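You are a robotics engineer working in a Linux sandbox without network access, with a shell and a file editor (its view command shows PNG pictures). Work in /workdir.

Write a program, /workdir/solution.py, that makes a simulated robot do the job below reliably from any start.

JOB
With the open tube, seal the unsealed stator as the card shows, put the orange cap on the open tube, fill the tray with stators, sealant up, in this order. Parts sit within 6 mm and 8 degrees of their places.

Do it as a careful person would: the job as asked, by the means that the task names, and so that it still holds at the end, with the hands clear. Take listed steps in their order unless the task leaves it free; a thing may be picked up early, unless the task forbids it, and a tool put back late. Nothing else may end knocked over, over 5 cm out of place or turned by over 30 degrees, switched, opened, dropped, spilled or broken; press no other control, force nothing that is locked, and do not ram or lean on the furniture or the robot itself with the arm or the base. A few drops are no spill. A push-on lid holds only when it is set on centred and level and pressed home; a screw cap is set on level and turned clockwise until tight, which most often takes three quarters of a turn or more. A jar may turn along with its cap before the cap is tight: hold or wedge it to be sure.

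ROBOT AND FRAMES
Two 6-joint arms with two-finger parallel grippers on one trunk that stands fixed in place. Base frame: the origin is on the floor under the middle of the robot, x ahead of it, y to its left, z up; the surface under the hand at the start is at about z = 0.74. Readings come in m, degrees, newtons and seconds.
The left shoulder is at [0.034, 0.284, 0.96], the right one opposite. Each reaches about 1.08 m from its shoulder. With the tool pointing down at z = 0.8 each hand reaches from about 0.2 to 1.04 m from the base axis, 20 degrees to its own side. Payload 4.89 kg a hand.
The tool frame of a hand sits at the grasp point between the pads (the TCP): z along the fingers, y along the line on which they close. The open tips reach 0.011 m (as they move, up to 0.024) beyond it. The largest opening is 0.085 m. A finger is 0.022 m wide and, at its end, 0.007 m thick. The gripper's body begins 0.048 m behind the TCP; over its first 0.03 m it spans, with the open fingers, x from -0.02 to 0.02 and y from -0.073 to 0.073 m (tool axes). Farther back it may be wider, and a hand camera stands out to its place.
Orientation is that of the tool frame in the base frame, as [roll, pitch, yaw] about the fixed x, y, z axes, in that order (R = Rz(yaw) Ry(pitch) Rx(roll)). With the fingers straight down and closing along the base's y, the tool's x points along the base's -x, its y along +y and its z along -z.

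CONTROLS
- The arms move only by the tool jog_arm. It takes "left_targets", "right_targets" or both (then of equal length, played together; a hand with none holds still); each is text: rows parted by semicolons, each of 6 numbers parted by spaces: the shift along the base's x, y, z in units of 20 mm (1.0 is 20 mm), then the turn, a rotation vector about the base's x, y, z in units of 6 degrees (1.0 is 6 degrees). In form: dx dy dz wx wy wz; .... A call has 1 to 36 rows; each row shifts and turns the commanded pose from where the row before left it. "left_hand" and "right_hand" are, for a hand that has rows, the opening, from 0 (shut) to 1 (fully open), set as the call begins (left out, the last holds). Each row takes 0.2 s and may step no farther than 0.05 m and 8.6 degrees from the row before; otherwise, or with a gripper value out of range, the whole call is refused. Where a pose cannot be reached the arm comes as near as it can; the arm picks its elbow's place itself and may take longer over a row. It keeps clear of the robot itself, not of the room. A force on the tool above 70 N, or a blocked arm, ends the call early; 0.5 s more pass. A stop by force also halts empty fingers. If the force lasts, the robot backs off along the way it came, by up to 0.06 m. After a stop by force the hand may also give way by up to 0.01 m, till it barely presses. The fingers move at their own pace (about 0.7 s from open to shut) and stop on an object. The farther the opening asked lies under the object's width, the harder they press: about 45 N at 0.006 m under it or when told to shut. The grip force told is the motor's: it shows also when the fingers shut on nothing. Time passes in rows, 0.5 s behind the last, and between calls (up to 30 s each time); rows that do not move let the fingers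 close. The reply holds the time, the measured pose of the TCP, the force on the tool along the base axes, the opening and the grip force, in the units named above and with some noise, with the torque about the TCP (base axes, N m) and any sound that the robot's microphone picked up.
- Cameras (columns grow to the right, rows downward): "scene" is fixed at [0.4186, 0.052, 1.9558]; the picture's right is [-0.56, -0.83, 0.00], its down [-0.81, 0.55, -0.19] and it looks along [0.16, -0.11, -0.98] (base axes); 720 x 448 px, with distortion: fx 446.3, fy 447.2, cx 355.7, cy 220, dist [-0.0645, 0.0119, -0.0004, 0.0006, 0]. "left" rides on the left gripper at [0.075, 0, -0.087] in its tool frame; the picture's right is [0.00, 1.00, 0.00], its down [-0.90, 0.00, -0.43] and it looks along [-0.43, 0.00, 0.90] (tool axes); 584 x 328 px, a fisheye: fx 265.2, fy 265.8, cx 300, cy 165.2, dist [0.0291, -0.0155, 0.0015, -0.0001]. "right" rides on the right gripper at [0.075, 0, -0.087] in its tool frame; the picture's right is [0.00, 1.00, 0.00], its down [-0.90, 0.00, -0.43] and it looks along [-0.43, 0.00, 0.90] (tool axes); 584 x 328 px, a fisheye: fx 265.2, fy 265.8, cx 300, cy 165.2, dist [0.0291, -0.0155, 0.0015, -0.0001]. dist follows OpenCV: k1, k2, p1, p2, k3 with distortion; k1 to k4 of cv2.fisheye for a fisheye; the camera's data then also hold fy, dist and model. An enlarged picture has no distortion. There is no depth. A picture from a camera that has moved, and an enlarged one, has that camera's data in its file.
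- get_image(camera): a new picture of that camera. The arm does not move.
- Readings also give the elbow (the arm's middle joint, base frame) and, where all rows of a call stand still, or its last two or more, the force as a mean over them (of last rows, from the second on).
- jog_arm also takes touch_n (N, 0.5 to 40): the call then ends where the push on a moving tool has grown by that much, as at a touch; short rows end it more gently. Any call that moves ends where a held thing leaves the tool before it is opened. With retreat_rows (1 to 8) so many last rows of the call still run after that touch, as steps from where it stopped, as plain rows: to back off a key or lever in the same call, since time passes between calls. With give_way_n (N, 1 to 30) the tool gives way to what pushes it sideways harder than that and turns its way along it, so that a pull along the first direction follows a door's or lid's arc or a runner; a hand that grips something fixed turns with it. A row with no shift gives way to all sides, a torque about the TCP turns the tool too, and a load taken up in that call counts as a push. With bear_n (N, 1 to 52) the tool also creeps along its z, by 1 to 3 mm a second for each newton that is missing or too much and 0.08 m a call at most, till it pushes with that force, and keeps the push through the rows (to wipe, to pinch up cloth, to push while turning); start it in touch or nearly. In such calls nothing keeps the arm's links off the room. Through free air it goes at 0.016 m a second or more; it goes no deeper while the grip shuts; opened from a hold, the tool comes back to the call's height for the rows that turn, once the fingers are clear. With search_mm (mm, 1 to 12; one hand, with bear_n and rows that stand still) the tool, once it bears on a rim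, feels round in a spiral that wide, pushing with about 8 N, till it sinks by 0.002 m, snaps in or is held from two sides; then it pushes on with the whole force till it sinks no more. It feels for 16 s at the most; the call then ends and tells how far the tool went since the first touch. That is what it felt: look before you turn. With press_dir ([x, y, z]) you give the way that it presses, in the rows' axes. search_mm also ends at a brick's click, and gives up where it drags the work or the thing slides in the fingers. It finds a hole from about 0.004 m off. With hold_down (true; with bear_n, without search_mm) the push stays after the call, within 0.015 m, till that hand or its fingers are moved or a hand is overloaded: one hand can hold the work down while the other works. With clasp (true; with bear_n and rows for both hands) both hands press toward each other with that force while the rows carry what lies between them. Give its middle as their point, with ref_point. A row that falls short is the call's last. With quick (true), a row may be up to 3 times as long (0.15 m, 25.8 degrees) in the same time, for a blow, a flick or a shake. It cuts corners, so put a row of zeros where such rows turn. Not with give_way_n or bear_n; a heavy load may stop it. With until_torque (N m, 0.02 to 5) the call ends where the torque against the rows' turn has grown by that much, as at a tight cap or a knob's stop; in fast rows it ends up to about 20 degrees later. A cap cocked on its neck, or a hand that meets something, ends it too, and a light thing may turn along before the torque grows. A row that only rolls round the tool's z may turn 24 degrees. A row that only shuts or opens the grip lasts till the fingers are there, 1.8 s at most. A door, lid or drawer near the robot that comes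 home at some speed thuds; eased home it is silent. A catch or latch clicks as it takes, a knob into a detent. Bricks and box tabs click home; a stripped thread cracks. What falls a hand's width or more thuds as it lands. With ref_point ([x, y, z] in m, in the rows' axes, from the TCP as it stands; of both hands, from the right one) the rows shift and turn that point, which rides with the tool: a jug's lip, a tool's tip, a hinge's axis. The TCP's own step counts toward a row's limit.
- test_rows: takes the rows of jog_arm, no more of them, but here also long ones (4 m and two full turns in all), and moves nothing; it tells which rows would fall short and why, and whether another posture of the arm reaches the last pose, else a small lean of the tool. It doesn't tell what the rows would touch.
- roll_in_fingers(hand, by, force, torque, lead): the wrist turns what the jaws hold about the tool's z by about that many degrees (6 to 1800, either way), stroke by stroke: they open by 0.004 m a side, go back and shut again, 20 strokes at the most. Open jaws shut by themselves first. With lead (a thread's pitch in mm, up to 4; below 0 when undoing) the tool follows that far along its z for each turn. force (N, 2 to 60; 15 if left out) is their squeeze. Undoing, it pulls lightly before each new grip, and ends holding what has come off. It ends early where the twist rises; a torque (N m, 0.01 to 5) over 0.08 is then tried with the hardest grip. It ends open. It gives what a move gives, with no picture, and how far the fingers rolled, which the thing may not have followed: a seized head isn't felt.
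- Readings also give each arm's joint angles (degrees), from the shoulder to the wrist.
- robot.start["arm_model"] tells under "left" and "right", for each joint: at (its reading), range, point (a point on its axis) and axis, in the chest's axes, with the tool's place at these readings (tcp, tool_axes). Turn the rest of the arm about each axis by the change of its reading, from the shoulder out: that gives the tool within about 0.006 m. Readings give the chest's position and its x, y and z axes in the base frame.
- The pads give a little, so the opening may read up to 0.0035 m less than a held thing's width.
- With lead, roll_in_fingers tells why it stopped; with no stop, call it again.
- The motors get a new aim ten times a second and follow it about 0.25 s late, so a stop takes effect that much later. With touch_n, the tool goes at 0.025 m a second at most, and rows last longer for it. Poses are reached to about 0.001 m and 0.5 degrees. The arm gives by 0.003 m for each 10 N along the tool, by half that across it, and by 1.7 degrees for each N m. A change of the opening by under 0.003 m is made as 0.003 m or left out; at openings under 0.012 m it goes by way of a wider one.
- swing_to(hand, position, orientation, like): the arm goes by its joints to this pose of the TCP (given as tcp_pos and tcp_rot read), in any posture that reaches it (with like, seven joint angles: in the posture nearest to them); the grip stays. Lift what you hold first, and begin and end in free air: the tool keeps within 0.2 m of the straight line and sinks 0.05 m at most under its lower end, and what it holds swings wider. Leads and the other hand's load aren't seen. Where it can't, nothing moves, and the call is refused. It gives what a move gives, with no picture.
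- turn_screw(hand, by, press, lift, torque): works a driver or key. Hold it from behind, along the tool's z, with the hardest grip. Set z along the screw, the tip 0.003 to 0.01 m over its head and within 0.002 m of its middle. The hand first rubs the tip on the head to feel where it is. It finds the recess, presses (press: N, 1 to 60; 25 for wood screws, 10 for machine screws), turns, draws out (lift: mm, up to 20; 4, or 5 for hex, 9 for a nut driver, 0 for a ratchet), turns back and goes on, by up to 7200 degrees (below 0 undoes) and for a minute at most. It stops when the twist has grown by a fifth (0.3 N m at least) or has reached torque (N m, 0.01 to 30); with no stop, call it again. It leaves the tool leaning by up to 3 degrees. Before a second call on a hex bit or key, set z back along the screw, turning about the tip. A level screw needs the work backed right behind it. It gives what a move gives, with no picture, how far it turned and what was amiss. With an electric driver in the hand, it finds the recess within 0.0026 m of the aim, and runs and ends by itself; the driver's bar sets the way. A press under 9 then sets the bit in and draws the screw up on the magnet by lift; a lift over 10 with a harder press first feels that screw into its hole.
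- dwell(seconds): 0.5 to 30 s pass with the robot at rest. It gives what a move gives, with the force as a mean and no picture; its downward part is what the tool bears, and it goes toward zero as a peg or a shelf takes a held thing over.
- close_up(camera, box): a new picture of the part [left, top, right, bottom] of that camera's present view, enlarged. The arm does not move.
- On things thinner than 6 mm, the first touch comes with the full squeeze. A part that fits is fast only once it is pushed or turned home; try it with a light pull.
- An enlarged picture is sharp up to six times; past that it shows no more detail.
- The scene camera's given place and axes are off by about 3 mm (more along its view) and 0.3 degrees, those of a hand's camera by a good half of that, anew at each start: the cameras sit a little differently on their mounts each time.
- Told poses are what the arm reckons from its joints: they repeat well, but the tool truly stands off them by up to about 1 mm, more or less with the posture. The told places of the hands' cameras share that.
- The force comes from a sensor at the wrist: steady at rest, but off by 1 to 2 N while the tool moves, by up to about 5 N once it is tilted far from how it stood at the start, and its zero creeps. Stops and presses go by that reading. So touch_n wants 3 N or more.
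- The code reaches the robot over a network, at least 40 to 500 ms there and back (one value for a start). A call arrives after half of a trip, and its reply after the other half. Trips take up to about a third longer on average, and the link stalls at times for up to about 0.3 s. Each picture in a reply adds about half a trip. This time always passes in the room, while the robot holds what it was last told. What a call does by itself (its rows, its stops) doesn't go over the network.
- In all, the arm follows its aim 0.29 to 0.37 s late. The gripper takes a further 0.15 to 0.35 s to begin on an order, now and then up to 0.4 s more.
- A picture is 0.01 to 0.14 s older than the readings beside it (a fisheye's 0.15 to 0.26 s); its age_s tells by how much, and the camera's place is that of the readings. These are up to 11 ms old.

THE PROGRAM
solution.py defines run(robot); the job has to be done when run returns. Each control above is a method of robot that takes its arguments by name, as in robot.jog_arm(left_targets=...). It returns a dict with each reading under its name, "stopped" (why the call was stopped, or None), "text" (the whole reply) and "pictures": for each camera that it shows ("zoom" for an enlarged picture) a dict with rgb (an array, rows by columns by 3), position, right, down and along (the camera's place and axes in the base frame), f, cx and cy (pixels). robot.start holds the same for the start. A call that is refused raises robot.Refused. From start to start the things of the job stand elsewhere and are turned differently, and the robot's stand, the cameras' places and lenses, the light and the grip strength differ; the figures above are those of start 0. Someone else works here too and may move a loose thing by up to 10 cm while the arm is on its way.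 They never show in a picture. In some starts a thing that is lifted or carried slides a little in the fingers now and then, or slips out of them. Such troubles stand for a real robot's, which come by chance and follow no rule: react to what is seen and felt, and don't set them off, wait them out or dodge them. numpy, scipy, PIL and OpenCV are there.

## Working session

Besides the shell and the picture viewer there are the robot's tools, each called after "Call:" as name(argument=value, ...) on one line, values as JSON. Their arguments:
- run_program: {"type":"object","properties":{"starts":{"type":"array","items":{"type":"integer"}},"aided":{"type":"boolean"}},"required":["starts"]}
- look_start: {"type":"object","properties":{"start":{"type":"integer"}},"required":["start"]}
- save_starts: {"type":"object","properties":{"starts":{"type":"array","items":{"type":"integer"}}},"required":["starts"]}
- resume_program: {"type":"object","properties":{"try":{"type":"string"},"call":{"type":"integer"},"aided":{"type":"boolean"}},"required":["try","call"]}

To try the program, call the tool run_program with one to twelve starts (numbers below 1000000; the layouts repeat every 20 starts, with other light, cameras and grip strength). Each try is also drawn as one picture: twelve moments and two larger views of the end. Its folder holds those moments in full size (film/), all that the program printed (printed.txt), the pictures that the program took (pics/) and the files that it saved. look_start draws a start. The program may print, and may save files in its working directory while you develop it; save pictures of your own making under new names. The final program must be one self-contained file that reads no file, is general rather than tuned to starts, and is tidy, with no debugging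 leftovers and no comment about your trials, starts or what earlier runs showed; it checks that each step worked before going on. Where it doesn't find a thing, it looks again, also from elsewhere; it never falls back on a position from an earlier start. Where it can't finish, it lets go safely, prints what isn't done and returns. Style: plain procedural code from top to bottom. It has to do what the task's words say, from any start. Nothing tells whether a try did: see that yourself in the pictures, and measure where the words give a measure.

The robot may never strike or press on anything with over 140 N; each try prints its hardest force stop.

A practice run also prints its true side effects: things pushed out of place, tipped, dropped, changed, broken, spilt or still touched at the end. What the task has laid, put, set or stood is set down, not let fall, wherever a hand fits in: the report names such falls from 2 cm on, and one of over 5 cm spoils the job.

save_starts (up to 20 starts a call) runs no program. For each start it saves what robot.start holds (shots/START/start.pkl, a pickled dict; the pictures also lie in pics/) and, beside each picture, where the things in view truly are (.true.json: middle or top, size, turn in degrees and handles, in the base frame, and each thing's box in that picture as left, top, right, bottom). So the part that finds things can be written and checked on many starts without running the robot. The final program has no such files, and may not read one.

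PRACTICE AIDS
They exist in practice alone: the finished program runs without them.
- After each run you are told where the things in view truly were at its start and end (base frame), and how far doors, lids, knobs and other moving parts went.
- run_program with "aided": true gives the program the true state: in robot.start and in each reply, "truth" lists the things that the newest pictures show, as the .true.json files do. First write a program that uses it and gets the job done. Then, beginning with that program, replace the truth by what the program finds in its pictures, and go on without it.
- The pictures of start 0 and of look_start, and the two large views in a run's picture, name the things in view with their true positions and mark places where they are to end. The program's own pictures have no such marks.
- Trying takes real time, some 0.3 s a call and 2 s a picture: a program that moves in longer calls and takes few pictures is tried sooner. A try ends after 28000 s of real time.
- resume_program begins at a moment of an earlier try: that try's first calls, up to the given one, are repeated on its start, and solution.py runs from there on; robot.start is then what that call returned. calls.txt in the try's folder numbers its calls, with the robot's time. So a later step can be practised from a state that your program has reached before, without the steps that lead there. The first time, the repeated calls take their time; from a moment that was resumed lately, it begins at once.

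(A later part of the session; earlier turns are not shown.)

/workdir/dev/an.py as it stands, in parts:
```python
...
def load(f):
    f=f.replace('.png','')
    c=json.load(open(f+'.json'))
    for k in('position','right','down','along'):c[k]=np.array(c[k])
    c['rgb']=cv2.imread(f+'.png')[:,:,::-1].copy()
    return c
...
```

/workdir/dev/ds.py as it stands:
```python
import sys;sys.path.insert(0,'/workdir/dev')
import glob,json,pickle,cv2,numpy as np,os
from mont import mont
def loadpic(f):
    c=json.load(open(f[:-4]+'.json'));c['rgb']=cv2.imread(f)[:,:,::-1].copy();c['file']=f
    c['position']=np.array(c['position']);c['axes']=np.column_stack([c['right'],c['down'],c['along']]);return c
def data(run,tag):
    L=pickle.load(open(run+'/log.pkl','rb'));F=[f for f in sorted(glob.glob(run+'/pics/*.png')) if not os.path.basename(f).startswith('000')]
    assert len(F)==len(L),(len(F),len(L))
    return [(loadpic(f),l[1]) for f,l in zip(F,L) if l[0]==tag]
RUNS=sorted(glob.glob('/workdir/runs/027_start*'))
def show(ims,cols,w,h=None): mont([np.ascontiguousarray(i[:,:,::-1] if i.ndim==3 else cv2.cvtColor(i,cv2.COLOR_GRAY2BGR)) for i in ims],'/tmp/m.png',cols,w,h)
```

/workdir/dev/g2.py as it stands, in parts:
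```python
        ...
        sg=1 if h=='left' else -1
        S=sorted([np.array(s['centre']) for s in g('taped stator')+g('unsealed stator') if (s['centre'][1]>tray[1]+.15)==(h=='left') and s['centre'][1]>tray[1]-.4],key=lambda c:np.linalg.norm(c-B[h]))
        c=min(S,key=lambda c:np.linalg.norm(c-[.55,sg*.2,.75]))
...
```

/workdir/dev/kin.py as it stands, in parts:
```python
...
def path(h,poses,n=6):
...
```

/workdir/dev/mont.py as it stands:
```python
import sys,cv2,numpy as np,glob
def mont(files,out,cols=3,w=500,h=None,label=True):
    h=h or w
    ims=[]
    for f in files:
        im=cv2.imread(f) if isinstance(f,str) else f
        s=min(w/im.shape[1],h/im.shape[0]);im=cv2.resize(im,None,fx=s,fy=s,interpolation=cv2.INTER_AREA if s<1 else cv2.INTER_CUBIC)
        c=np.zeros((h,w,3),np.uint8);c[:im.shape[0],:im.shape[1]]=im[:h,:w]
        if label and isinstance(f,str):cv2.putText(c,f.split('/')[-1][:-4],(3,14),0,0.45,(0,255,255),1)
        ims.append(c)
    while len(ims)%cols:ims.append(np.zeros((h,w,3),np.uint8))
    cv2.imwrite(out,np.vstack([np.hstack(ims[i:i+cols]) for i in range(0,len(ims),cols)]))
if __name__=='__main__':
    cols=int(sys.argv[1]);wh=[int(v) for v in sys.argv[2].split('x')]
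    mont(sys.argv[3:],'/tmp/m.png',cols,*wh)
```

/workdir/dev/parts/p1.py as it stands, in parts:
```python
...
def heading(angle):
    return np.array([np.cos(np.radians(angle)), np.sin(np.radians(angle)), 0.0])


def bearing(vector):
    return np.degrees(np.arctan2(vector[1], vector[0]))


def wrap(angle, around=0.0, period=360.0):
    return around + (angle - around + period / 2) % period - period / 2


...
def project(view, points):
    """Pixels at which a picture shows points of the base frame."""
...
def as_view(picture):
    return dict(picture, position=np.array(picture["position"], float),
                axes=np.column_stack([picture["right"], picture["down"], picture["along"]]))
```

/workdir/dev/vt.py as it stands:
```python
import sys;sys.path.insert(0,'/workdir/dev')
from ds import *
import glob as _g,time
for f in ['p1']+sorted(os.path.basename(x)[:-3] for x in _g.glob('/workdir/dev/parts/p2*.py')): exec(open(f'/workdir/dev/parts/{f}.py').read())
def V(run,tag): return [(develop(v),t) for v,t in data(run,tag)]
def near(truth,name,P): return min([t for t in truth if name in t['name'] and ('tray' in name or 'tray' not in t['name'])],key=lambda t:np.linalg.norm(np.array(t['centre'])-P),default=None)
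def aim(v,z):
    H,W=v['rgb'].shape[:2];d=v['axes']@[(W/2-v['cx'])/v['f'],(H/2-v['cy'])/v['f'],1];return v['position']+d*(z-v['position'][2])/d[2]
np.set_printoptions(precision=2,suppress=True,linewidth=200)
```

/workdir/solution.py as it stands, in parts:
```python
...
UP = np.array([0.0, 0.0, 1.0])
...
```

```bash
cd /workdir; cat dev/e7h.py dev/e7.py | cut -c1-240; echo ------; cat dev/e10.py | cut -c1-240; python3 dev/mont.py 6 290x290 $(ls runs/018_start1/pics/*.png | grep -v /000 | head -8) $(ls runs/023_start1/pics/*.png | grep -v /000) $(ls runs/025_start1/pics/*.png | grep -v /000) $(for r in 23 28 37 45 46; do python3 -c "
import sys;sys.path.insert(0,'dev')
from ds import *
print(data('runs/027_start$r','tube')[0][0]['file'])"; done)
```

```text
def setup(robot):
    begin(robot)
    S['tip']=np.array([0.5044,-0.1536,0.7725])
    c=S['c']=np.array([0.50285,-0.2289,0.7406]);yaw=np.degrees(np.arctan2(0.0312,-0.0241))-112.5
    S['P']=lambda r,a,z:c+np.array([r*np.cos(np.radians(a+yaw)),r*np.sin(np.radians(a+yaw)),z])/1000
    S['cur']=S['tip'].copy()
    to(S['tip']+[0,0,.005]);S['home']=S['cur'].copy()
    return [S['P'](*s) for s in SPOTS]
def to(p,n=2,**k):
    shift('left',p-S['cur'],n,**k);S['cur']=p.copy()
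def lk(tag):
    r=zoom('left',S['cur'],0.018);print(tag,S['r']['clock'],S['r']['left_gripper_force'],beadsize(r['pictures']['zoom'],S['cur']))
def run(robot):
    sp=setup(robot)
    grip('left',.0223,1);grip('left',.0269,1);lk('formed')
    p=S['P'](20.5,-33.4-11,22.5)
    to(p+[0,0,.012],3);to(p+[0,0,-.0005],2);dwell(3);rep('left')
    to(p+[0,0,.012],1);zoom('right',sp[0],0.02)
    to(sp[2]+[0,0,.012],3);to(sp[2]+[0,0,.0025],2);dwell(2)
    grip('left',.0238,1);rep('left')
    for i in range(11):
        zoom('right',sp[2],0.02)
    grip('left',.0269,1);rep('left')
    to(sp[2]+[0,0,.02],1);to(S['home'],3);lk('after');zoom('right',sp[0],0.02)
------
def extra(r): return [l for l in r['text'].split('\n') if not l.startswith(('left','right','chest','clock'))]
def run(robot):
    begin(robot)
    t=truth('open tube')[0]
    y=np.radians(t['yaw']);ax=np.array([np.cos(y)*np.cos(.1),np.sin(y)*np.cos(.1),np.sin(.1)])
    tip=np.array(t['centre'])+ax*0.0875+[0,0,.0008]
    R=down(t['yaw']+180,0)
    g=tip-ax*0.080
    tcp=np.r_[g[:2],0.7655]
    move('left',tcp+[0,0,.1],R,grip=0.045)
    move('left',tcp,R,step=.02);rep('left')
    for w in (.0317,.0286,.0255):grip('left',w,1);rep('left',w)
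    p,R=pose('left');tipT=R.T@(tip-p);axT=R.T@ax;print(tipT,axT)
    zoom('left',tip,.03)
    move('left',tcp+[0,0,.16],R)
    T=np.r_[t['centre'][:2],0.74+0.173]
    phi=np.degrees(np.arctan2(axT[0],axT[2]))
    RL=down(135,-(180-phi));print(RL@axT)
    move('left',T+[0,0,.06]-RL@tipT,RL);rep('left',q=1)
    move('left',T+[0,0,.01]-RL@tipT,RL,step=.02);rep('left',q=1)
    shift('left',[0,0,-.016],8,touch_n=3);rep('left')
    p,R=pose('left');tip=p+R@tipT;print('tip',tip)
    r=zoom('left',tip,.03);print(truth('open tube',r))
    cap=np.array(truth('orange cap')[0]['centre'])*[1,1,0]+[0,0,.74]
    RR=down(45,0)
    move('right',cap+[0,0,.15],RR,grip=.04);move('right',cap+[0,0,.034],RR,step=.02)
    grip('right',0,1);rep('right')
    move('right',cap+[0,0,.26],RR)
    move('right',tip+[0,0,.034+.02],RR);rep('right',q=1)
    r=zoom('right',tip,.04);zoom('left',tip,.03);print(truth('open tube',r),truth('orange cap',r))
    robot.get_image(camera='scene')
```

View /tmp/m.png

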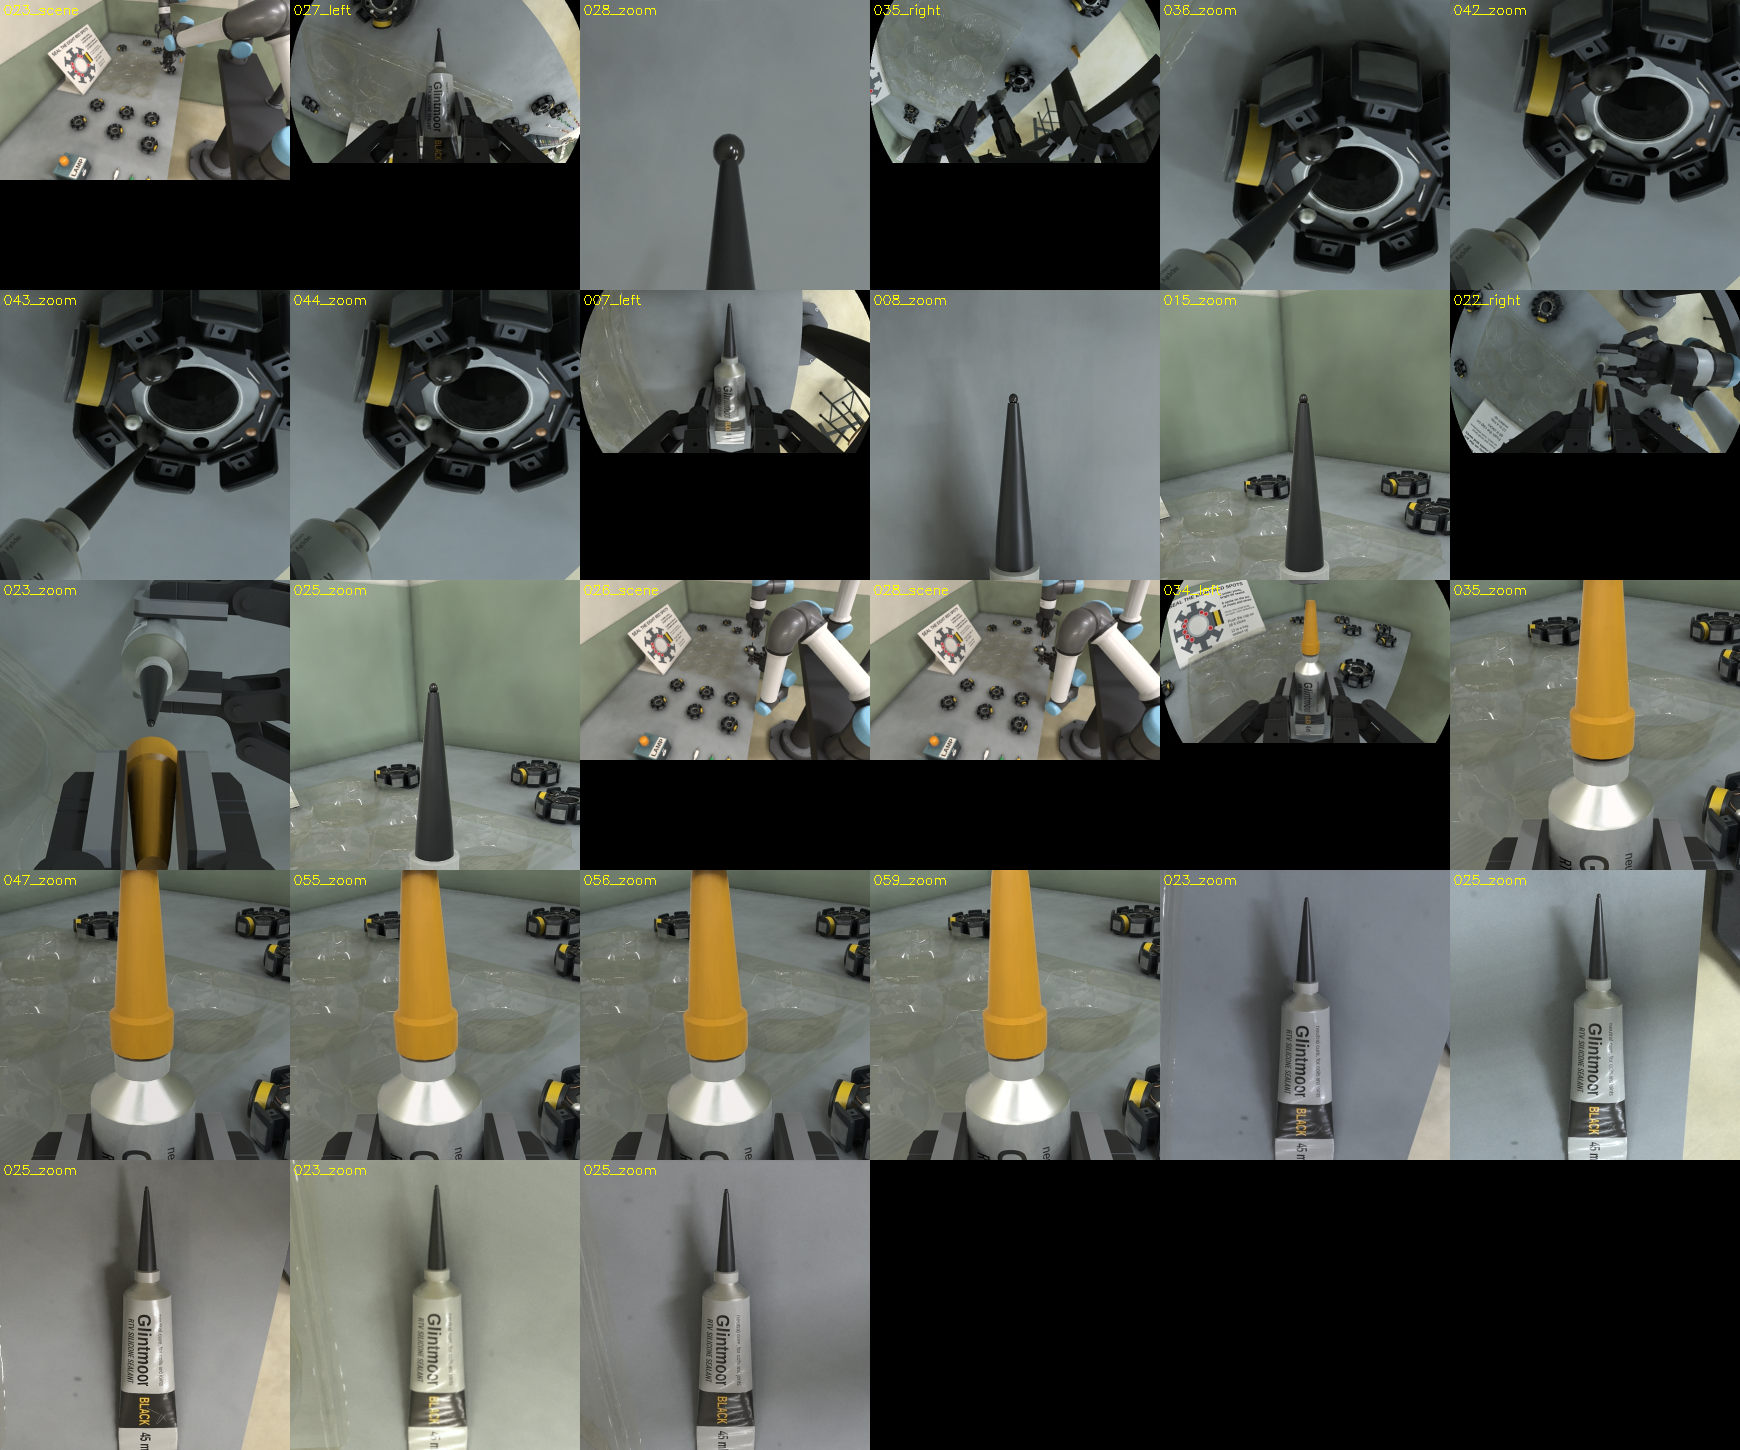

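```bash
cd /workdir; cat > dev/parts/p2a.py <<'EOF'


def develop(picture):
    """A picture with its camera's axes and its three channels, all free of the exposure."""
    red, green, blue = np.moveaxis(picture["rgb"].astype(np.float32) + 8, -1, 0)
    view = as_view(picture)
    view["light"] = np.log(red + green + blue)
    view["yellow"] = np.log((red + green) / 2 / blue)
    view["orange"] = np.log(red / green)
    return view


def sample(view, channel, points, blur=0.0):
    """A channel's values at points of the base frame, smoothed over blur; NaN outside the picture."""
    image = view[channel]
    sigma = blur * view["f"] / np.linalg.norm(points.reshape(-1, 3)[0] - view["position"])
    if sigma > 0.4:
        image = cv2.GaussianBlur(image, (0, 0), sigma)
    pixels = project(view, points).astype(np.float32).reshape(-1, points.shape[-2], 2)
    return cv2.remap(image, pixels, None, cv2.INTER_LINEAR, borderValue=np.nan).reshape(points.shape[:-1])


def polar(radius, angle, height):
    """Points in metres, from radii and heights in millimetres and angles in degrees."""
    radius, angle, height = np.broadcast_arrays(radius, np.radians(angle), height)
    return np.stack([radius * np.cos(angle), radius * np.sin(angle), height], -1).reshape(-1, 3) / 1000


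def unit(vectors):
    return vectors / np.linalg.norm(vectors, axis=-1, keepdims=True)


def frame(poses, eye=None):
    """Axes of a thing. A pose is x, y, z, then the yaw and the lean about the base's x and y.

    A round thing's pose ends with its axis instead: that is its z, and its x faces the eye.
    """
    if eye is not None:
        along = unit(poses[..., 3:])
        sideways = unit(np.cross(along, eye - poses[..., :3]))
        return np.stack([np.cross(sideways, along), sideways, along], -1)
    lean = Rotation.from_rotvec(np.radians(poses[..., [4, 5, 5]] * [1, 1, 0]))
    return (lean * Rotation.from_rotvec(np.radians(poses[..., 3:4]) * UP)).as_matrix()


def placed(poses, points, eye=None):
    return poses[..., None, :3] + points @ np.swapaxes(frame(poses, eye), -1, -2)


def likeness(views, model, poses, scale):
    """How well the pictures show a model at each pose, from -1 to 1.

    A model lists pairs of points, the first higher than the second in a channel by about some contrast.
    """
    total = weights = 0.0
    for channel, high, low, contrast, weight in model(1000 * scale):
        for view in views:
            points = placed(poses, np.vstack([high, low]), view["position"] if model in ROUND else None)
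            values = sample(view, channel, points, scale / 2)
            steps = np.nan_to_num(values[..., :len(high)] - values[..., len(high):]) / contrast
            total = total + weight * np.mean(steps / (1 + np.abs(steps)), -1)
            weights += weight
    return total / weights


def scatter(centre, reach, count):
    """Poses strewn evenly around one."""
    return centre + np.multiply(reach, np.random.default_rng(0).uniform(-1, 1, (count, len(centre))))


def fit(views, model, seeds, spread, scale, finest, count=300):
    """Breed the best poses, in ever smaller steps and ever finer detail; give the best and its likeness."""
    dice = np.random.default_rng(0)
    poses, spread = np.atleast_2d(seeds), np.array(spread, float)
    for _ in range(16):
        poses = poses[np.argsort(-likeness(views, model, poses, scale))[:count // 15]]
        parents, aunts, uncles = poses[dice.integers(len(poses), size=(3, count))]
        poses = np.vstack([poses, parents + 0.5 * (aunts - uncles) * dice.integers(2, size=(count, 1))
                           + spread * dice.normal(size=parents.shape) * dice.random((count, 1))])
        spread, scale = spread * 0.8, max(finest, scale * 0.8)
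    scores = likeness(views, model, poses, finest)
    return poses[np.argmax(scores)], scores.max()


def plan(centre, reach, cells):
    """A level square of points."""
    steps = np.linspace(-reach, reach, cells)
    return centre + np.stack(np.meshgrid(steps, steps, 0, indexing="ij"), -1)[:, :, 0]


def patches(view, centre, reach, **levels):
    """Points and area of each patch on a level square that exceeds the bench by the levels of these channels."""
    grid = plan(centre, reach, 500)
    mask = np.ones(grid.shape[:2], bool)
    for channel, level in levels.items():
        values = np.nan_to_num(sample(view, channel, grid), nan=-9)
        mask &= values > np.median(view[channel]) + level
    count, labels = cv2.connectedComponents(mask.astype(np.uint8))
    found = [grid[mask][labels[mask] == label] for label in range(1, count)]
    return [(points, len(points) * (reach / 250) ** 2) for points in found]
EOF
cat > dev/parts/p2b.py <<'EOF'


def blot_model(gap):
    """A stator from afar: a dark disc with a yellow tape."""
    around, tape = np.arange(0, 360, 10), np.linspace(-14, 14, 5)
    return [("light", polar(45 + gap, around, 13), polar(33, around, 20), 0.5, min(1.5, gap / 2)),
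            ("yellow", polar(33, tape, 25 - tape ** 2 / 50), polar(33, tape + 180, 25), 0.5, 1)]


def stator_model(gap):
    """A stator from near: also the hub's bright ring, its two holes and the dots on the poles."""
    twice, cross = np.arange(0, 720, 15), polar(1, [0, 90, 180, 270], 0)
    beside = 14.9 + np.where(twice < 360, -1, 1) * (0.8 + 1.4 * gap)
    holes = polar(19.4, np.repeat([-67.5, 112.5], 4), 20.6)
    dots = polar(31.3, np.repeat(np.arange(45, 360, 45), 4), 23.6)
    pairs = [("light", polar(14.9 + gap / 4, twice, 21), polar(beside, twice, 21), 0.5, 2),
             ("light", holes + (2.6 + gap / 2) * np.tile(cross, (2, 1)), holes, 0.5, 1),
             ("light", dots + 1.8 * np.tile(cross, (7, 1)), dots, 0.3, 1)]
    return blot_model(gap) + pairs[:3 if gap < 1.5 else 2]


def tray_model(gap):
    """The clear tray is yellower than the bench, most so along its rim."""
    runs = np.linspace(-0.95, 0.95, 25)
    rim = np.array([point for side in (-1, 1) for run in runs for point in ([side, run, 1], [run, side, 1])])
    outward = np.trunc(rim) * [1, 1, 0] * (1 + gap) / 1000
    return [("yellow", rim * TRAY - outward, rim * TRAY + outward, 0.05, 1)]


def flanks(radii, heights, offset):
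    return polar(np.maximum(np.tile(radii, 2) + offset, 0), np.repeat([90, -90], len(radii)), np.tile(heights, 2))


def nozzle_model(gap):
    """The tube's dark cone, from its tip to the white neck."""
    run, front = np.linspace(5, 38, 16), np.linspace(-45, 45, 5)
    radii = 1.25 + run * 3.75 / 40
    return [("light", flanks(radii, run, 0.2 + gap), flanks(radii, run, -0.2 - gap), 0.5, 2),
            ("light", polar(5, front, 40.2 + gap), polar(5, front, 39.8 - gap), 0.5, 1)]


def tube_model(gap):
    """The nozzle, and the black band near the tail."""
    across = np.tile([-10, -7, 7, 10], 2)
    ends, outward = np.repeat([118, 142], 4), np.repeat([-1, 1], 4) * (3 + gap)
    band = [polar(np.hypot(across, 6), np.degrees(np.arctan2(across, 6)), ends + side * outward) for side in (1, -1)]
    return nozzle_model(gap) + [("light", *band, 0.5, 1.5)]


def cap_model(gap):
    """The orange cap, from its mouth up."""
    run, front = np.r_[np.linspace(1.5, 7, 6), np.linspace(12, 38, 8)], np.linspace(-60, 60, 7)
    radii = np.where(run < 9, 7, np.interp(run, [9, 40], [5.75, 3.5]))
    return [("yellow", flanks(radii, run, -0.2 - gap), flanks(radii, run, 0.2 + gap), 0.5, 2),
            ("yellow", polar(7, front, 0.2 + gap), polar(7, front, -0.2 - gap), 0.5, 1)]


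ROUND = (nozzle_model, tube_model, cap_model)
EOF
cat > dev/parts/p2c.py <<'EOF'


def fit_stator(views, guess, reach, rise=0.0, lean=0.0):
    """The pose of the stator near a guess, and its likeness."""
    seeds = scatter(np.r_[guess[:3], 0, 0, 0], [reach, reach, rise, 180, lean, lean], 20000 if lean else 4000)
    spread = np.array([0.003, 0.003, min(rise, 0.005), 15, min(lean, 8), min(lean, 8)])
    pose, _ = fit(views, stator_model, seeds, spread, 0.003, 0.0003, 600)
    return fit(views, stator_model, pose, spread / 4, 0.0005, 0.0003)


def fit_tray(views, guess, reach):
    seeds = scatter(np.r_[guess[:2], TABLE, 0, 0, 0], [reach, reach, 0, 30, 0, 0], 8000)
    return fit(views, tray_model, seeds, [0.01, 0.01, 0, 3, 0, 0], 0.015, 0.0015)


def yellow_spots(view, level):
    found = patches(view, np.r_[view["position"][:2], TABLE + 0.02], 0.42, yellow=level)
    return [points.mean(0) for points, area in found if 30e-6 < area < 1200e-6]


def spot_stators(view):
    """Places of the stators in a wide view, each with its likeness."""
    found = []
    for tape in yellow_spots(view, 0.7):
        seeds = np.array([np.r_[(tape - 0.033 * heading(yaw))[:2], TABLE, yaw, 0, 0] for yaw in range(0, 360, 10)])
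        pose, score = fit([view], blot_model, seeds, [0.004, 0.004, 0, 8, 0, 0], 0.005, 0.004, 60)
        found.append((pose[:3], score))
    return found


def spot_tube(view):
    """The pose of the lying tube in a wide view, found by the yellow word on its band, and its likeness."""
    ways = [heading(yaw) - 0.105 * UP for yaw in range(0, 360, 3)]
    seeds = [np.r_[(word - 0.13 * way)[:2], TABLE + 0.0195, way] for word in yellow_spots(view, 0.25) for way in ways]
    if not seeds:
        return None, 0.0
    return fit([view], tube_model, np.array(seeds), [0.004, 0.004, 0, 0.03, 0.03, 0], 0.004, 0.0015)


def spot_caps(view, centre, reach):
    found = patches(view, np.r_[centre[:2], TABLE + 0.014], reach, yellow=0.7, orange=0.28)
    return [(points, area) for points, area in found if 90e-6 < area < 900e-6]


def spot_wall(view):
    """The y at which the bench ends on the right."""
    grid = plan(np.r_[view["position"][:2] - [0, 0.2], TABLE], 0.25, 251)[50:-50]
    steps = 0.0
    for channel in ("yellow", "orange"):
        values = sample(view, channel, grid, 0.002)
        steps = steps + np.abs(np.median(np.nan_to_num(values[:, 6:] - values[:, :-6]), 0))
    return grid[0, 3 + np.argmax(steps), 1], steps.max()
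EOF
cat > /tmp/t1.py <<'EOF'
exec(open('/workdir/dev/vt.py').read())
for r in RUNS:
   D=V(r,'survey');ALL={(t['name'],tuple(t['centre'])):t for v,T in D for t in T}.values();t0=time.time()
   good=[];bad=[];seen={};tb=[];cp=[]
   for v,T in D:
     for p,s in spot_stators(v):
        t=near(ALL,'stator',p);e=np.linalg.norm((p-t['centre'])[:2])
        if e<.015: good.append(s);k=tuple(t['centre']);seen[k]=max(seen.get(k,(0,0)),(s,e*1000))
        else: bad.append((round(s,2),round(e*1000)))
     p,s=spot_tube(v);t=near(ALL,'tube',0)
     if p is not None: tb.append('%.2f/%.0f'%(s,1000*np.linalg.norm((p[:3]+unit(p[3:])*.0875-t['centre'])[:2])))
     c=near(ALL,'cap',0)['centre']
     cp+=['%.0f/%.0f'%(a*1e6,1000*np.linalg.norm((P.mean(0)-c)[:2])) for P,a in spot_caps(v,v['position'],.42)]
   tr=near(ALL,'tray',0)['centre'];p,s=fit_tray([d[0] for d in D],[.7,0],.25)
   print(r[-2:],len(seen),np.min(list(seen.values()),0)[0].round(2),np.max(list(seen.values()),0)[1].round(),'bad',[(float(a),b) for a,b in sorted(bad)[::-1][:4]],'tube',tb,'cap',cp,'tray',(p[:2]-tr[:2])*1000,'%.2f'%s,'wall',[np.array(spot_wall(D[i][0]))-[tr[1],0] for i in (1,3)],'%.1fs'%(time.time()-t0))
EOF
python3 /tmp/t1.py
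```

```text
23 10 0.57 5.0 bad [(0.38999998569488525, 134), (0.3499999940395355, 138), (0.33000001311302185, 140), (0.2800000011920929, 119)] tube ['0.57/5', '0.44/272', '0.62/5', '0.45/274'] cap ['141/3'] tray [ 1.28 -0.96] 0.18 wall [array([-0.61,  0.13]), array([-0.61,  0.12])] 1.6s
24 12 0.56 6.0 bad [(0.41999998688697815, 26), (0.41999998688697815, 26), (0.3499999940395355, 181), (0.3199999928474426, 383)] tube ['0.40/461', '0.35/597', '0.62/3', '0.24/358'] cap ['200/673'] tray [-1.52 -0.76] 0.22 wall [array([-0.62,  0.13]), array([-0.62,  0.13])] 1.7s
27 12 0.57 4.0 bad [(0.41999998688697815, 331), (0.3700000047683716, 332), (0.3400000035762787, 175), (0.28999999165534973, 316)] tube ['0.37/283', '0.31/592', '0.58/6', '0.36/268'] cap ['107/543', '127/563', '141/557', '172/973', '90/1'] tray [-0.06  1.1 ] 0.18 wall [array([-0.61,  0.12]), array([-0.61,  0.13])] 1.6s
28 12 0.57 6.0 bad [(0.4000000059604645, 27), (0.38999998569488525, 31), (0.3799999952316284, 149), (0.33000001311302185, 97)] tube ['0.60/5', '0.39/402', '0.60/5', '0.38/346'] cap ['147/7', '119/0'] tray [ 1.02 -1.06] 0.17 wall [array([-0.61,  0.15]), array([-0.61,  0.13])] 2.1s
37 12 0.57 4.0 bad [(0.47999998927116394, 27), (0.4399999976158142, 35), (0.4300000071525574, 190), (0.4000000059604645, 73)] tube ['0.40/341', '0.41/263', '0.53/4', '0.41/264'] cap ['257/2', '257/636', '113/4', '240/3', '135/1'] tray [-0.14 -1.39] 0.21 wall [array([-0.61,  0.14]), array([-0.61,  0.13])] 1.9s
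38 12 0.42 8.0 bad [(0.44999998807907104, 23), (0.38999998569488525, 147), (0.3400000035762787, 18), (0.33000001311302185, 158)] tube ['0.57/5', '0.40/82', '0.59/5', '0.47/79'] cap ['167/4'] tray [-0.67 77.33] 0.15 wall [array([-0.61,  0.12]), array([-0.61,  0.12])] 1.7s
45 12 0.53 5.0 bad [(0.4699999988079071, 24), (0.46000000834465027, 34), (0.36000001430511475, 176), (0.33000001311302185, 149)] tube ['0.51/2', '0.33/264', '0.52/2', '0.37/286'] cap ['212/3', '121/1'] tray [-0.37 -0.05] 0.21 wall [array([-0.61,  0.14]), array([-0.61,  0.12])] 1.7s
46 12 0.56 7.0 bad [(0.3700000047683716, 24), (0.36000001430511475, 152), (0.3400000035762787, 206), (0.3100000023841858, 455)] tube ['0.41/326', '0.41/473', '0.60/5', '0.33/474'] cap ['209/735', '110/4'] tray [-3.42 -4.32] 0.21 wall [array([-0.62,  0.14]), array([-0.61,  0.14])] 1.6s
```

```bash
cd /workdir; cat dev/e11.py | cut -c1-200 | head -40; cut -c1-200 runs/025_start1/printed.txt | tail -22; cat > /tmp/t1.py <<'EOF'
exec(open('/workdir/dev/vt.py').read())
out=[]
for k in range(20):
    s=pickle.load(open(f'shots/{k}/start.pkl','rb'));v=develop(s['pictures']['right'])
    T=[t for f in glob.glob(f'shots/{k}/pics/*.true.json') for t in (lambda j:j if isinstance(j,list) else j.get('things',j))(json.load(open(f)))]
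    tr=near(T,'tray',0)['centre'];w,st=spot_wall(v)
    out.append(f"{k}: R{s['right_tcp_pos'][0]:.2f},{s['right_tcp_pos'][1]:.2f} L{s['left_tcp_pos'][1]:.2f} wall {w:.3f} {w-tr[1]:.3f} {st:.2f}")
print(*out,sep='\n')
EOF
python3 /tmp/t1.py
```

```text
def extra(r): return [l for l in r['text'].split('\n') if not l.startswith(('left','right','chest','clock'))]
def run(robot):
    begin(robot)
    p0=pose('right')[0]
    def pr():
        r=S['r'];print(r['clock'],'dz %.1f'%((p0-pose('right')[0])[2]*1e3),r['right_wrist_force'],r['left_wrist_force'],r['left_width'],r['left_gripper_force'],r['right_width'],extra(r))
    shift('right',[.001,0,-.022],3);pr()
    shift('right',[0,0,-.047],10);pr()
    grip('right',.03,1)
    r=shift('right',[0,0,.045],2);pr()
    r=zoom('left',[.487,-.067,.885],.03);print(truth('open tube',r),truth('orange cap',r))
    grip('right',0,1)
    move('right',[.4885,-.069,.943]);pr()
    shift('right',[0,0,-.012],6,touch_n=4);pr()
    for i in range(12):
        r=shift('right',[0,0,-.002],2);pr()
        if i%6==5:zoom('left',[.487,-.067,.885],.03)
        if r['right_wrist_force'][2]>50:break
    r=zoom('left',[.487,-.067,.885],.03);print(truth('open tube',r),truth('orange cap',r))
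    shift('right',[0,0,.03],4);pr()
    r=zoom('left',[.487,-.067,.885],.03);print(truth('open tube',r),truth('orange cap',r))
32.4 dz 22.2 [0.0, 0.2, 0.0] [3.1, -1.4, 6.0] 0.0297 8.9 0.0129 []
35.2 dz 65.6 [0.1, 0.3, 7.4] [3.0, -1.5, 0.2] 0.0283 7.5 0.012 []
37.9 dz 23.9 [-0.2, 0.0, -0.5] [3.2, -1.2, 5.5] 0.0283 7.0 0.0304 []
[{'name': 'open tube', 'centre': [0.488, -0.065, 0.827], 'size': [0.025, 0.038, 0.171], 'yaw': -46.0, 'tilt': 3, 'foot_top_z': [0.74, 0.914]}] [{'name': 'orange cap', 'centre': [0.487, -0.069, 0.897],
41.1 dz 33.5 [-0.2, 0.1, -0.1] [3.2, -1.3, 5.3] 0.0283 7.8 0.0 []
STOP stopped in row 5 (right hand): the force on the tool changed by as much as was asked; the commanded pose now lies on the row's line, as far along as the tool got
42.8 dz 35.8 [0.0, -0.4, 0.6] [3.0, -0.9, 5.5] 0.0283 7.5 0.0 ["stopped in row 5 (right hand): the force on the tool changed by as much as was asked; the commanded pose now lies on the row's line, as 
44.0 dz 36.0 [-0.3, -0.3, 4.1] [3.5, -0.8, 5.6] 0.0283 7.6 0.0 []
45.3 dz 36.3 [-0.2, -0.9, 8.7] [4.1, -0.5, 5.7] 0.0283 6.8 0.0 []
46.5 dz 36.4 [0.0, -0.6, 11.1] [4.2, -0.3, 5.6] 0.0283 6.7 0.0 []
47.8 dz 36.6 [0.0, -0.7, 15.3] [4.7, 0.4, 5.3] 0.0283 6.9 0.0 []
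49.0 dz 37.7 [-0.5, -0.5, 17.6] [5.4, 0.1, 4.6] 0.0283 7.6 0.0 ['heard: snap']
50.3 dz 37.9 [-0.4, -0.7, 22.0] [6.1, 0.4, 4.7] 0.0283 7.8 0.0 []
51.9 dz 37.9 [0.3, -0.5, 26.6] [5.9, 0.2, 4.6] 0.0283 6.9 0.0 []
53.2 dz 37.9 [0.0, 0.1, 31.1] [6.6, -0.2, 4.5] 0.0283 7.1 0.0 []
54.4 dz 38.3 [0.7, 0.2, 34.8] [7.2, 0.8, 3.9] 0.0283 7.4 0.0 []
55.6 dz 38.3 [1.0, 0.5, 39.5] [7.1, 0.3, 4.3] 0.0283 7.4 0.0 []
56.9 dz 38.2 [0.9, 0.4, 44.1] [8.4, 0.2, 3.8] 0.0283 7.5 0.0 ['the left forearm leant on something, up to 6 N']
58.1 dz 38.3 [1.7, 0.8, 45.9] [7.5, 0.3, 4.0] 0.0283 7.6 0.0 ['the left forearm leant on something, up to 6 N']
[{'name': 'open tube', 'centre': [0.489, -0.064, 0.825], 'size': [0.025, 0.038, 0.171], 'yaw': -46.0, 'tilt': 3, 'foot_top_z': [0.739, 0.912]}] [{'name': 'orange cap', 'centre': [0.491, -0.067, 0.894]
60.5 dz 30.2 [0.1, 0.3, -0.4] [3.5, -1.4, 6.5] 0.0283 7.2 0.0 []
[{'name': 'open tube', 'centre': [0.488, -0.065, 0.826], 'size': [0.025, 0.038, 0.171], 'yaw': -46.0, 'tilt': 3, 'foot_top_z': [0.74, 0.912]}] [{'name': 'orange cap', 'centre': [0.489, -0.068, 0.895],
0: R0.64,-0.37 L0.17 wall -0.743 -0.613 0.13
1: R0.53,-0.32 L0.10 wall -0.736 -0.606 0.12
2: R0.60,-0.21 L0.24 wall -0.643 -0.613 0.12
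3: R0.64,-0.38 L0.24 wall -0.696 -0.616 0.13
4: R0.68,-0.32 L0.20 wall -0.690 -0.610 0.12
5: R0.61,-0.24 L0.32 wall -0.680 -0.601 0.02
6: R0.53,-0.19 L0.25 wall -0.635 -0.605 0.12
7: R0.59,-0.33 L0.19 wall -0.746 -0.616 0.12
8: R0.54,-0.17 L0.28 wall -0.589 -0.609 0.11
9: R0.70,-0.34 L0.14 wall -0.744 -0.614 0.12
10: R0.56,-0.21 L0.25 wall -0.644 -0.564 0.01
11: R0.62,-0.28 L0.17 wall -0.691 -0.611 0.12
12: R0.52,-0.32 L0.15 wall -0.749 -0.619 0.12
13: R0.69,-0.28 L0.23 wall -0.645 -0.615 0.12
14: R0.66,-0.34 L0.34 wall -0.689 -0.609 0.12
15: R0.55,-0.25 L0.21 wall -0.692 -0.612 0.12
16: R0.62,-0.40 L0.16 wall -0.747 -0.617 0.11
17: R0.54,-0.16 L0.25 wall -0.602 -0.622 0.10
18: R0.59,-0.38 L0.10 wall -0.792 -0.612 0.13
19: R0.54,-0.25 L0.27 wall -0.643 -0.613 0.13
```

```bash
cd /workdir; python3 dev/mont.py 2 584x328 shots/5/pics/*right.png shots/10/pics/*right.png
```

```text
(no output)
```

View /tmp/m.png

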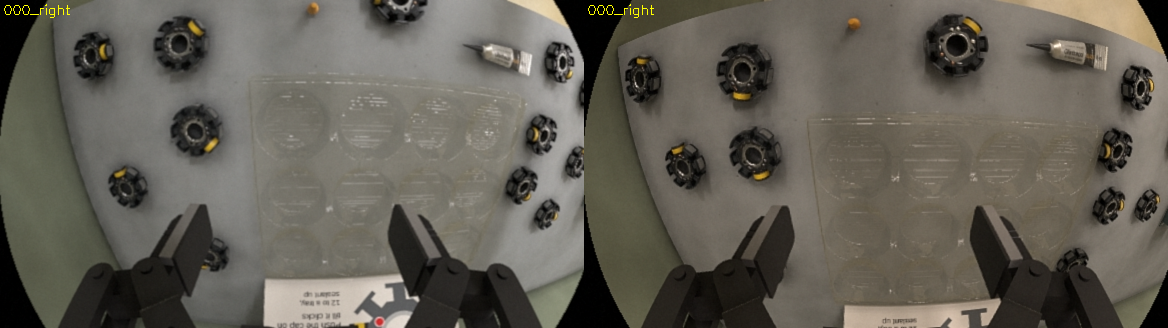

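```bash
cd /workdir; cat > /tmp/t1.py <<'EOF'
exec(open('/workdir/dev/vt.py').read())
SP=polar([20.6,20.6,20.6,22,22.6,22,22.6,22],[-33.9,38.8,60.8,140.5,160,183.3,204.8,228],[22.8]*3+[22]*5)
for r in RUNS:
   v,T=V(r,'cap')[0];c=np.array(near(T,'cap',0)['centre'])
   m=v['yellow']>np.median(v['yellow'])+.7;o=v['orange']-np.median(v['orange'])
   P=max(patches(v,np.r_[c[:2],.754],.05,yellow=.7),key=lambda p:p[1])
   s='cap %.2f %.2f a%.0f %s'%(np.median(o[m]),np.median((v['yellow']-np.median(v['yellow']))[m]),P[1]*1e6,(P[0].mean(0)-c)[:2]*1000)
   S=V(r,'survey');oo=[];tt=[]
   for v,T in S:
      for P,a in patches(v,np.r_[v['position'][:2],.76],.42,yellow=.7):
         if a<30e-6: continue
         t=min(T,key=lambda t:np.linalg.norm(P.mean(0)-t['centre']));d=np.linalg.norm(P.mean(0)-t['centre'])
         val=np.median(sample(v,'orange',P[None]))-np.median(v['orange'])
         if 'cap' in t['name'] and d<.02: oo.append(val)
         if 'stator' in t['name'] and d<.045: tt.append(val)
   s+=' far cap %s tape %.2f..%.2f'%(np.array(oo),min(tt),max(tt))
   v,T=V(r,'tube')[0];t=near(T,'tube',0);way=heading(t['yaw']+180)-.105*UP;g=np.r_[(t['centre']-.0875*way)[:2],.7595,way]
   p,sc=fit([v],tube_model,scatter(g,[.015,.015,0,.15,.15,0],4000),[.002,.002,0,.02,.02,0],.002,.0004)
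   s+=' tube %s %.1f s%.2f'%((p-g)[:2]*1000,wrap(bearing(p[3:])-t['yaw']-180),sc)
   print(r[-2:],s)
   for tag,i in(('unsealed',0),('stator',1),('stator',2)):
     v,T=V(r,tag)[i];t=near(T,'stator',aim(v,.76));p,sc=fit_stator([v],np.r_[t['centre'][:2],.74],.01)
     plate=np.median(sample(v,'light',placed(p,polar(16,np.arange(0,360,10),20.6))[None]))
     print('   ',t['name'][:5],np.median(sample(v,'light',placed(p,SP)[:,None]+plan(0,.001,5).reshape(-1,3)),1)-plate,end='')
   print()
EOF
python3 /tmp/t1.py
```

```text
23 cap 0.35 1.07 a100 [-0.97 -0.32] far cap [0.33 0.34] tape 0.16..0.19 tube [-0.41  1.28] -0.3 s0.52
    unsea [ 0.62  0.71  0.77 -0.42  0.14 -0.71  0.1  -0.59]    taped [-0.66 -0.61 -0.48 -0.75 -0.73 -0.8  -0.8  -0.83]    taped [-0.48 -0.62 -0.62 -0.72 -0.67 -0.59 -0.56 -0.6 ]
24 cap 0.34 1.06 a109 [-1.36 -2.52] far cap [0.33] tape 0.15..0.19 tube [0.12 1.78] -0.8 s0.55
    unsea [ 0.65  0.8   0.8  -0.62  0.19 -0.79  0.22 -0.61]    taped [-0.71 -0.67 -0.59 -0.76 -0.71 -0.84 -0.82 -0.87]    taped [-0.64 -0.61 -0.7  -0.67 -0.72 -0.74 -0.66 -0.68]
27 cap 0.35 1.09 a97 [-0.15  1.33] far cap [0.33] tape 0.15..0.19 tube [-0.23  1.49] -0.1 s0.49
    unsea [ 0.68  0.88  0.87 -0.92  0.03 -0.81  0.01 -0.78]    taped [-0.65 -0.63 -0.59 -0.74 -0.71 -0.72 -0.68 -0.72]    taped [-0.57 -0.66 -0.66 -0.71 -0.76 -0.7  -0.68 -0.67]
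28 cap 0.32 1.06 a107 [0.58 0.33] far cap [0.35] tape 0.15..0.20 tube [-1.59 -1.42] -0.2 s0.54
    unsea [ 0.72  0.82  0.87 -0.75  0.18 -1.12  0.11 -0.96]    taped [-0.71 -0.71 -0.7  -0.7  -0.7  -0.78 -0.73 -0.82]    taped [-0.69 -0.69 -0.66 -0.68 -0.74 -0.73 -0.65 -0.71]
37 cap 0.34 1.12 a104 [0.01 1.27] far cap [0.34 0.34] tape 0.16..0.19 tube [-0.55  1.  ] 0.3 s0.64
    unsea [ 0.83  0.79  0.8  -0.68  0.05 -0.61  0.03 -0.47]    taped [-0.74 -0.66 -0.45 -0.79 -0.75 -0.85 -0.88 -0.86]    taped [-0.77 -0.73 -0.77 -0.68 -0.82 -0.73 -0.73 -0.86]
38 cap 0.31 1.05 a107 [-0.6   2.67] far cap [0.34 0.3 ] tape 0.15..0.18 tube [-0.44  0.82] -1.3 s0.62
    unsea [ 0.58  0.7   0.69 -0.82  0.09 -0.9   0.09 -0.79]    taped [-0.54 -0.62 -0.29 -0.67 -0.69 -0.78 -0.78 -0.83]    taped [-0.7  -0.67 -0.68 -0.58 -0.8  -0.87 -0.86 -0.79]
45 cap 0.32 1.11 a108 [-1.09 -0.38] far cap [0.35 0.33] tape 0.12..0.24 tube [-0.53 -0.62] 0.6 s0.55
    unsea [ 0.72  0.82  0.84 -0.62  0.12 -0.66  0.08 -0.84]    taped [-0.73 -0.62 -0.36 -0.74 -0.69 -0.79 -0.77 -0.84]    taped [-0.64 -0.62 -0.57 -0.84 -0.75 -0.72 -0.73 -0.68]
46 cap 0.33 1.05 a106 [-2.31 -0.8 ] far cap [0.34] tape 0.14..0.19 tube [-0.43  0.38] -0.1 s0.63
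    unsea [ 0.65  0.64  0.65 -0.61  0.04 -0.72  0.09 -0.8 ]    taped [-0.7  -0.73 -0.67 -0.72 -0.68 -0.83 -0.84 -0.88]    taped [-0.62 -0.65 -0.63 -0.86 -0.78 -0.79 -0.77 -0.75]
```

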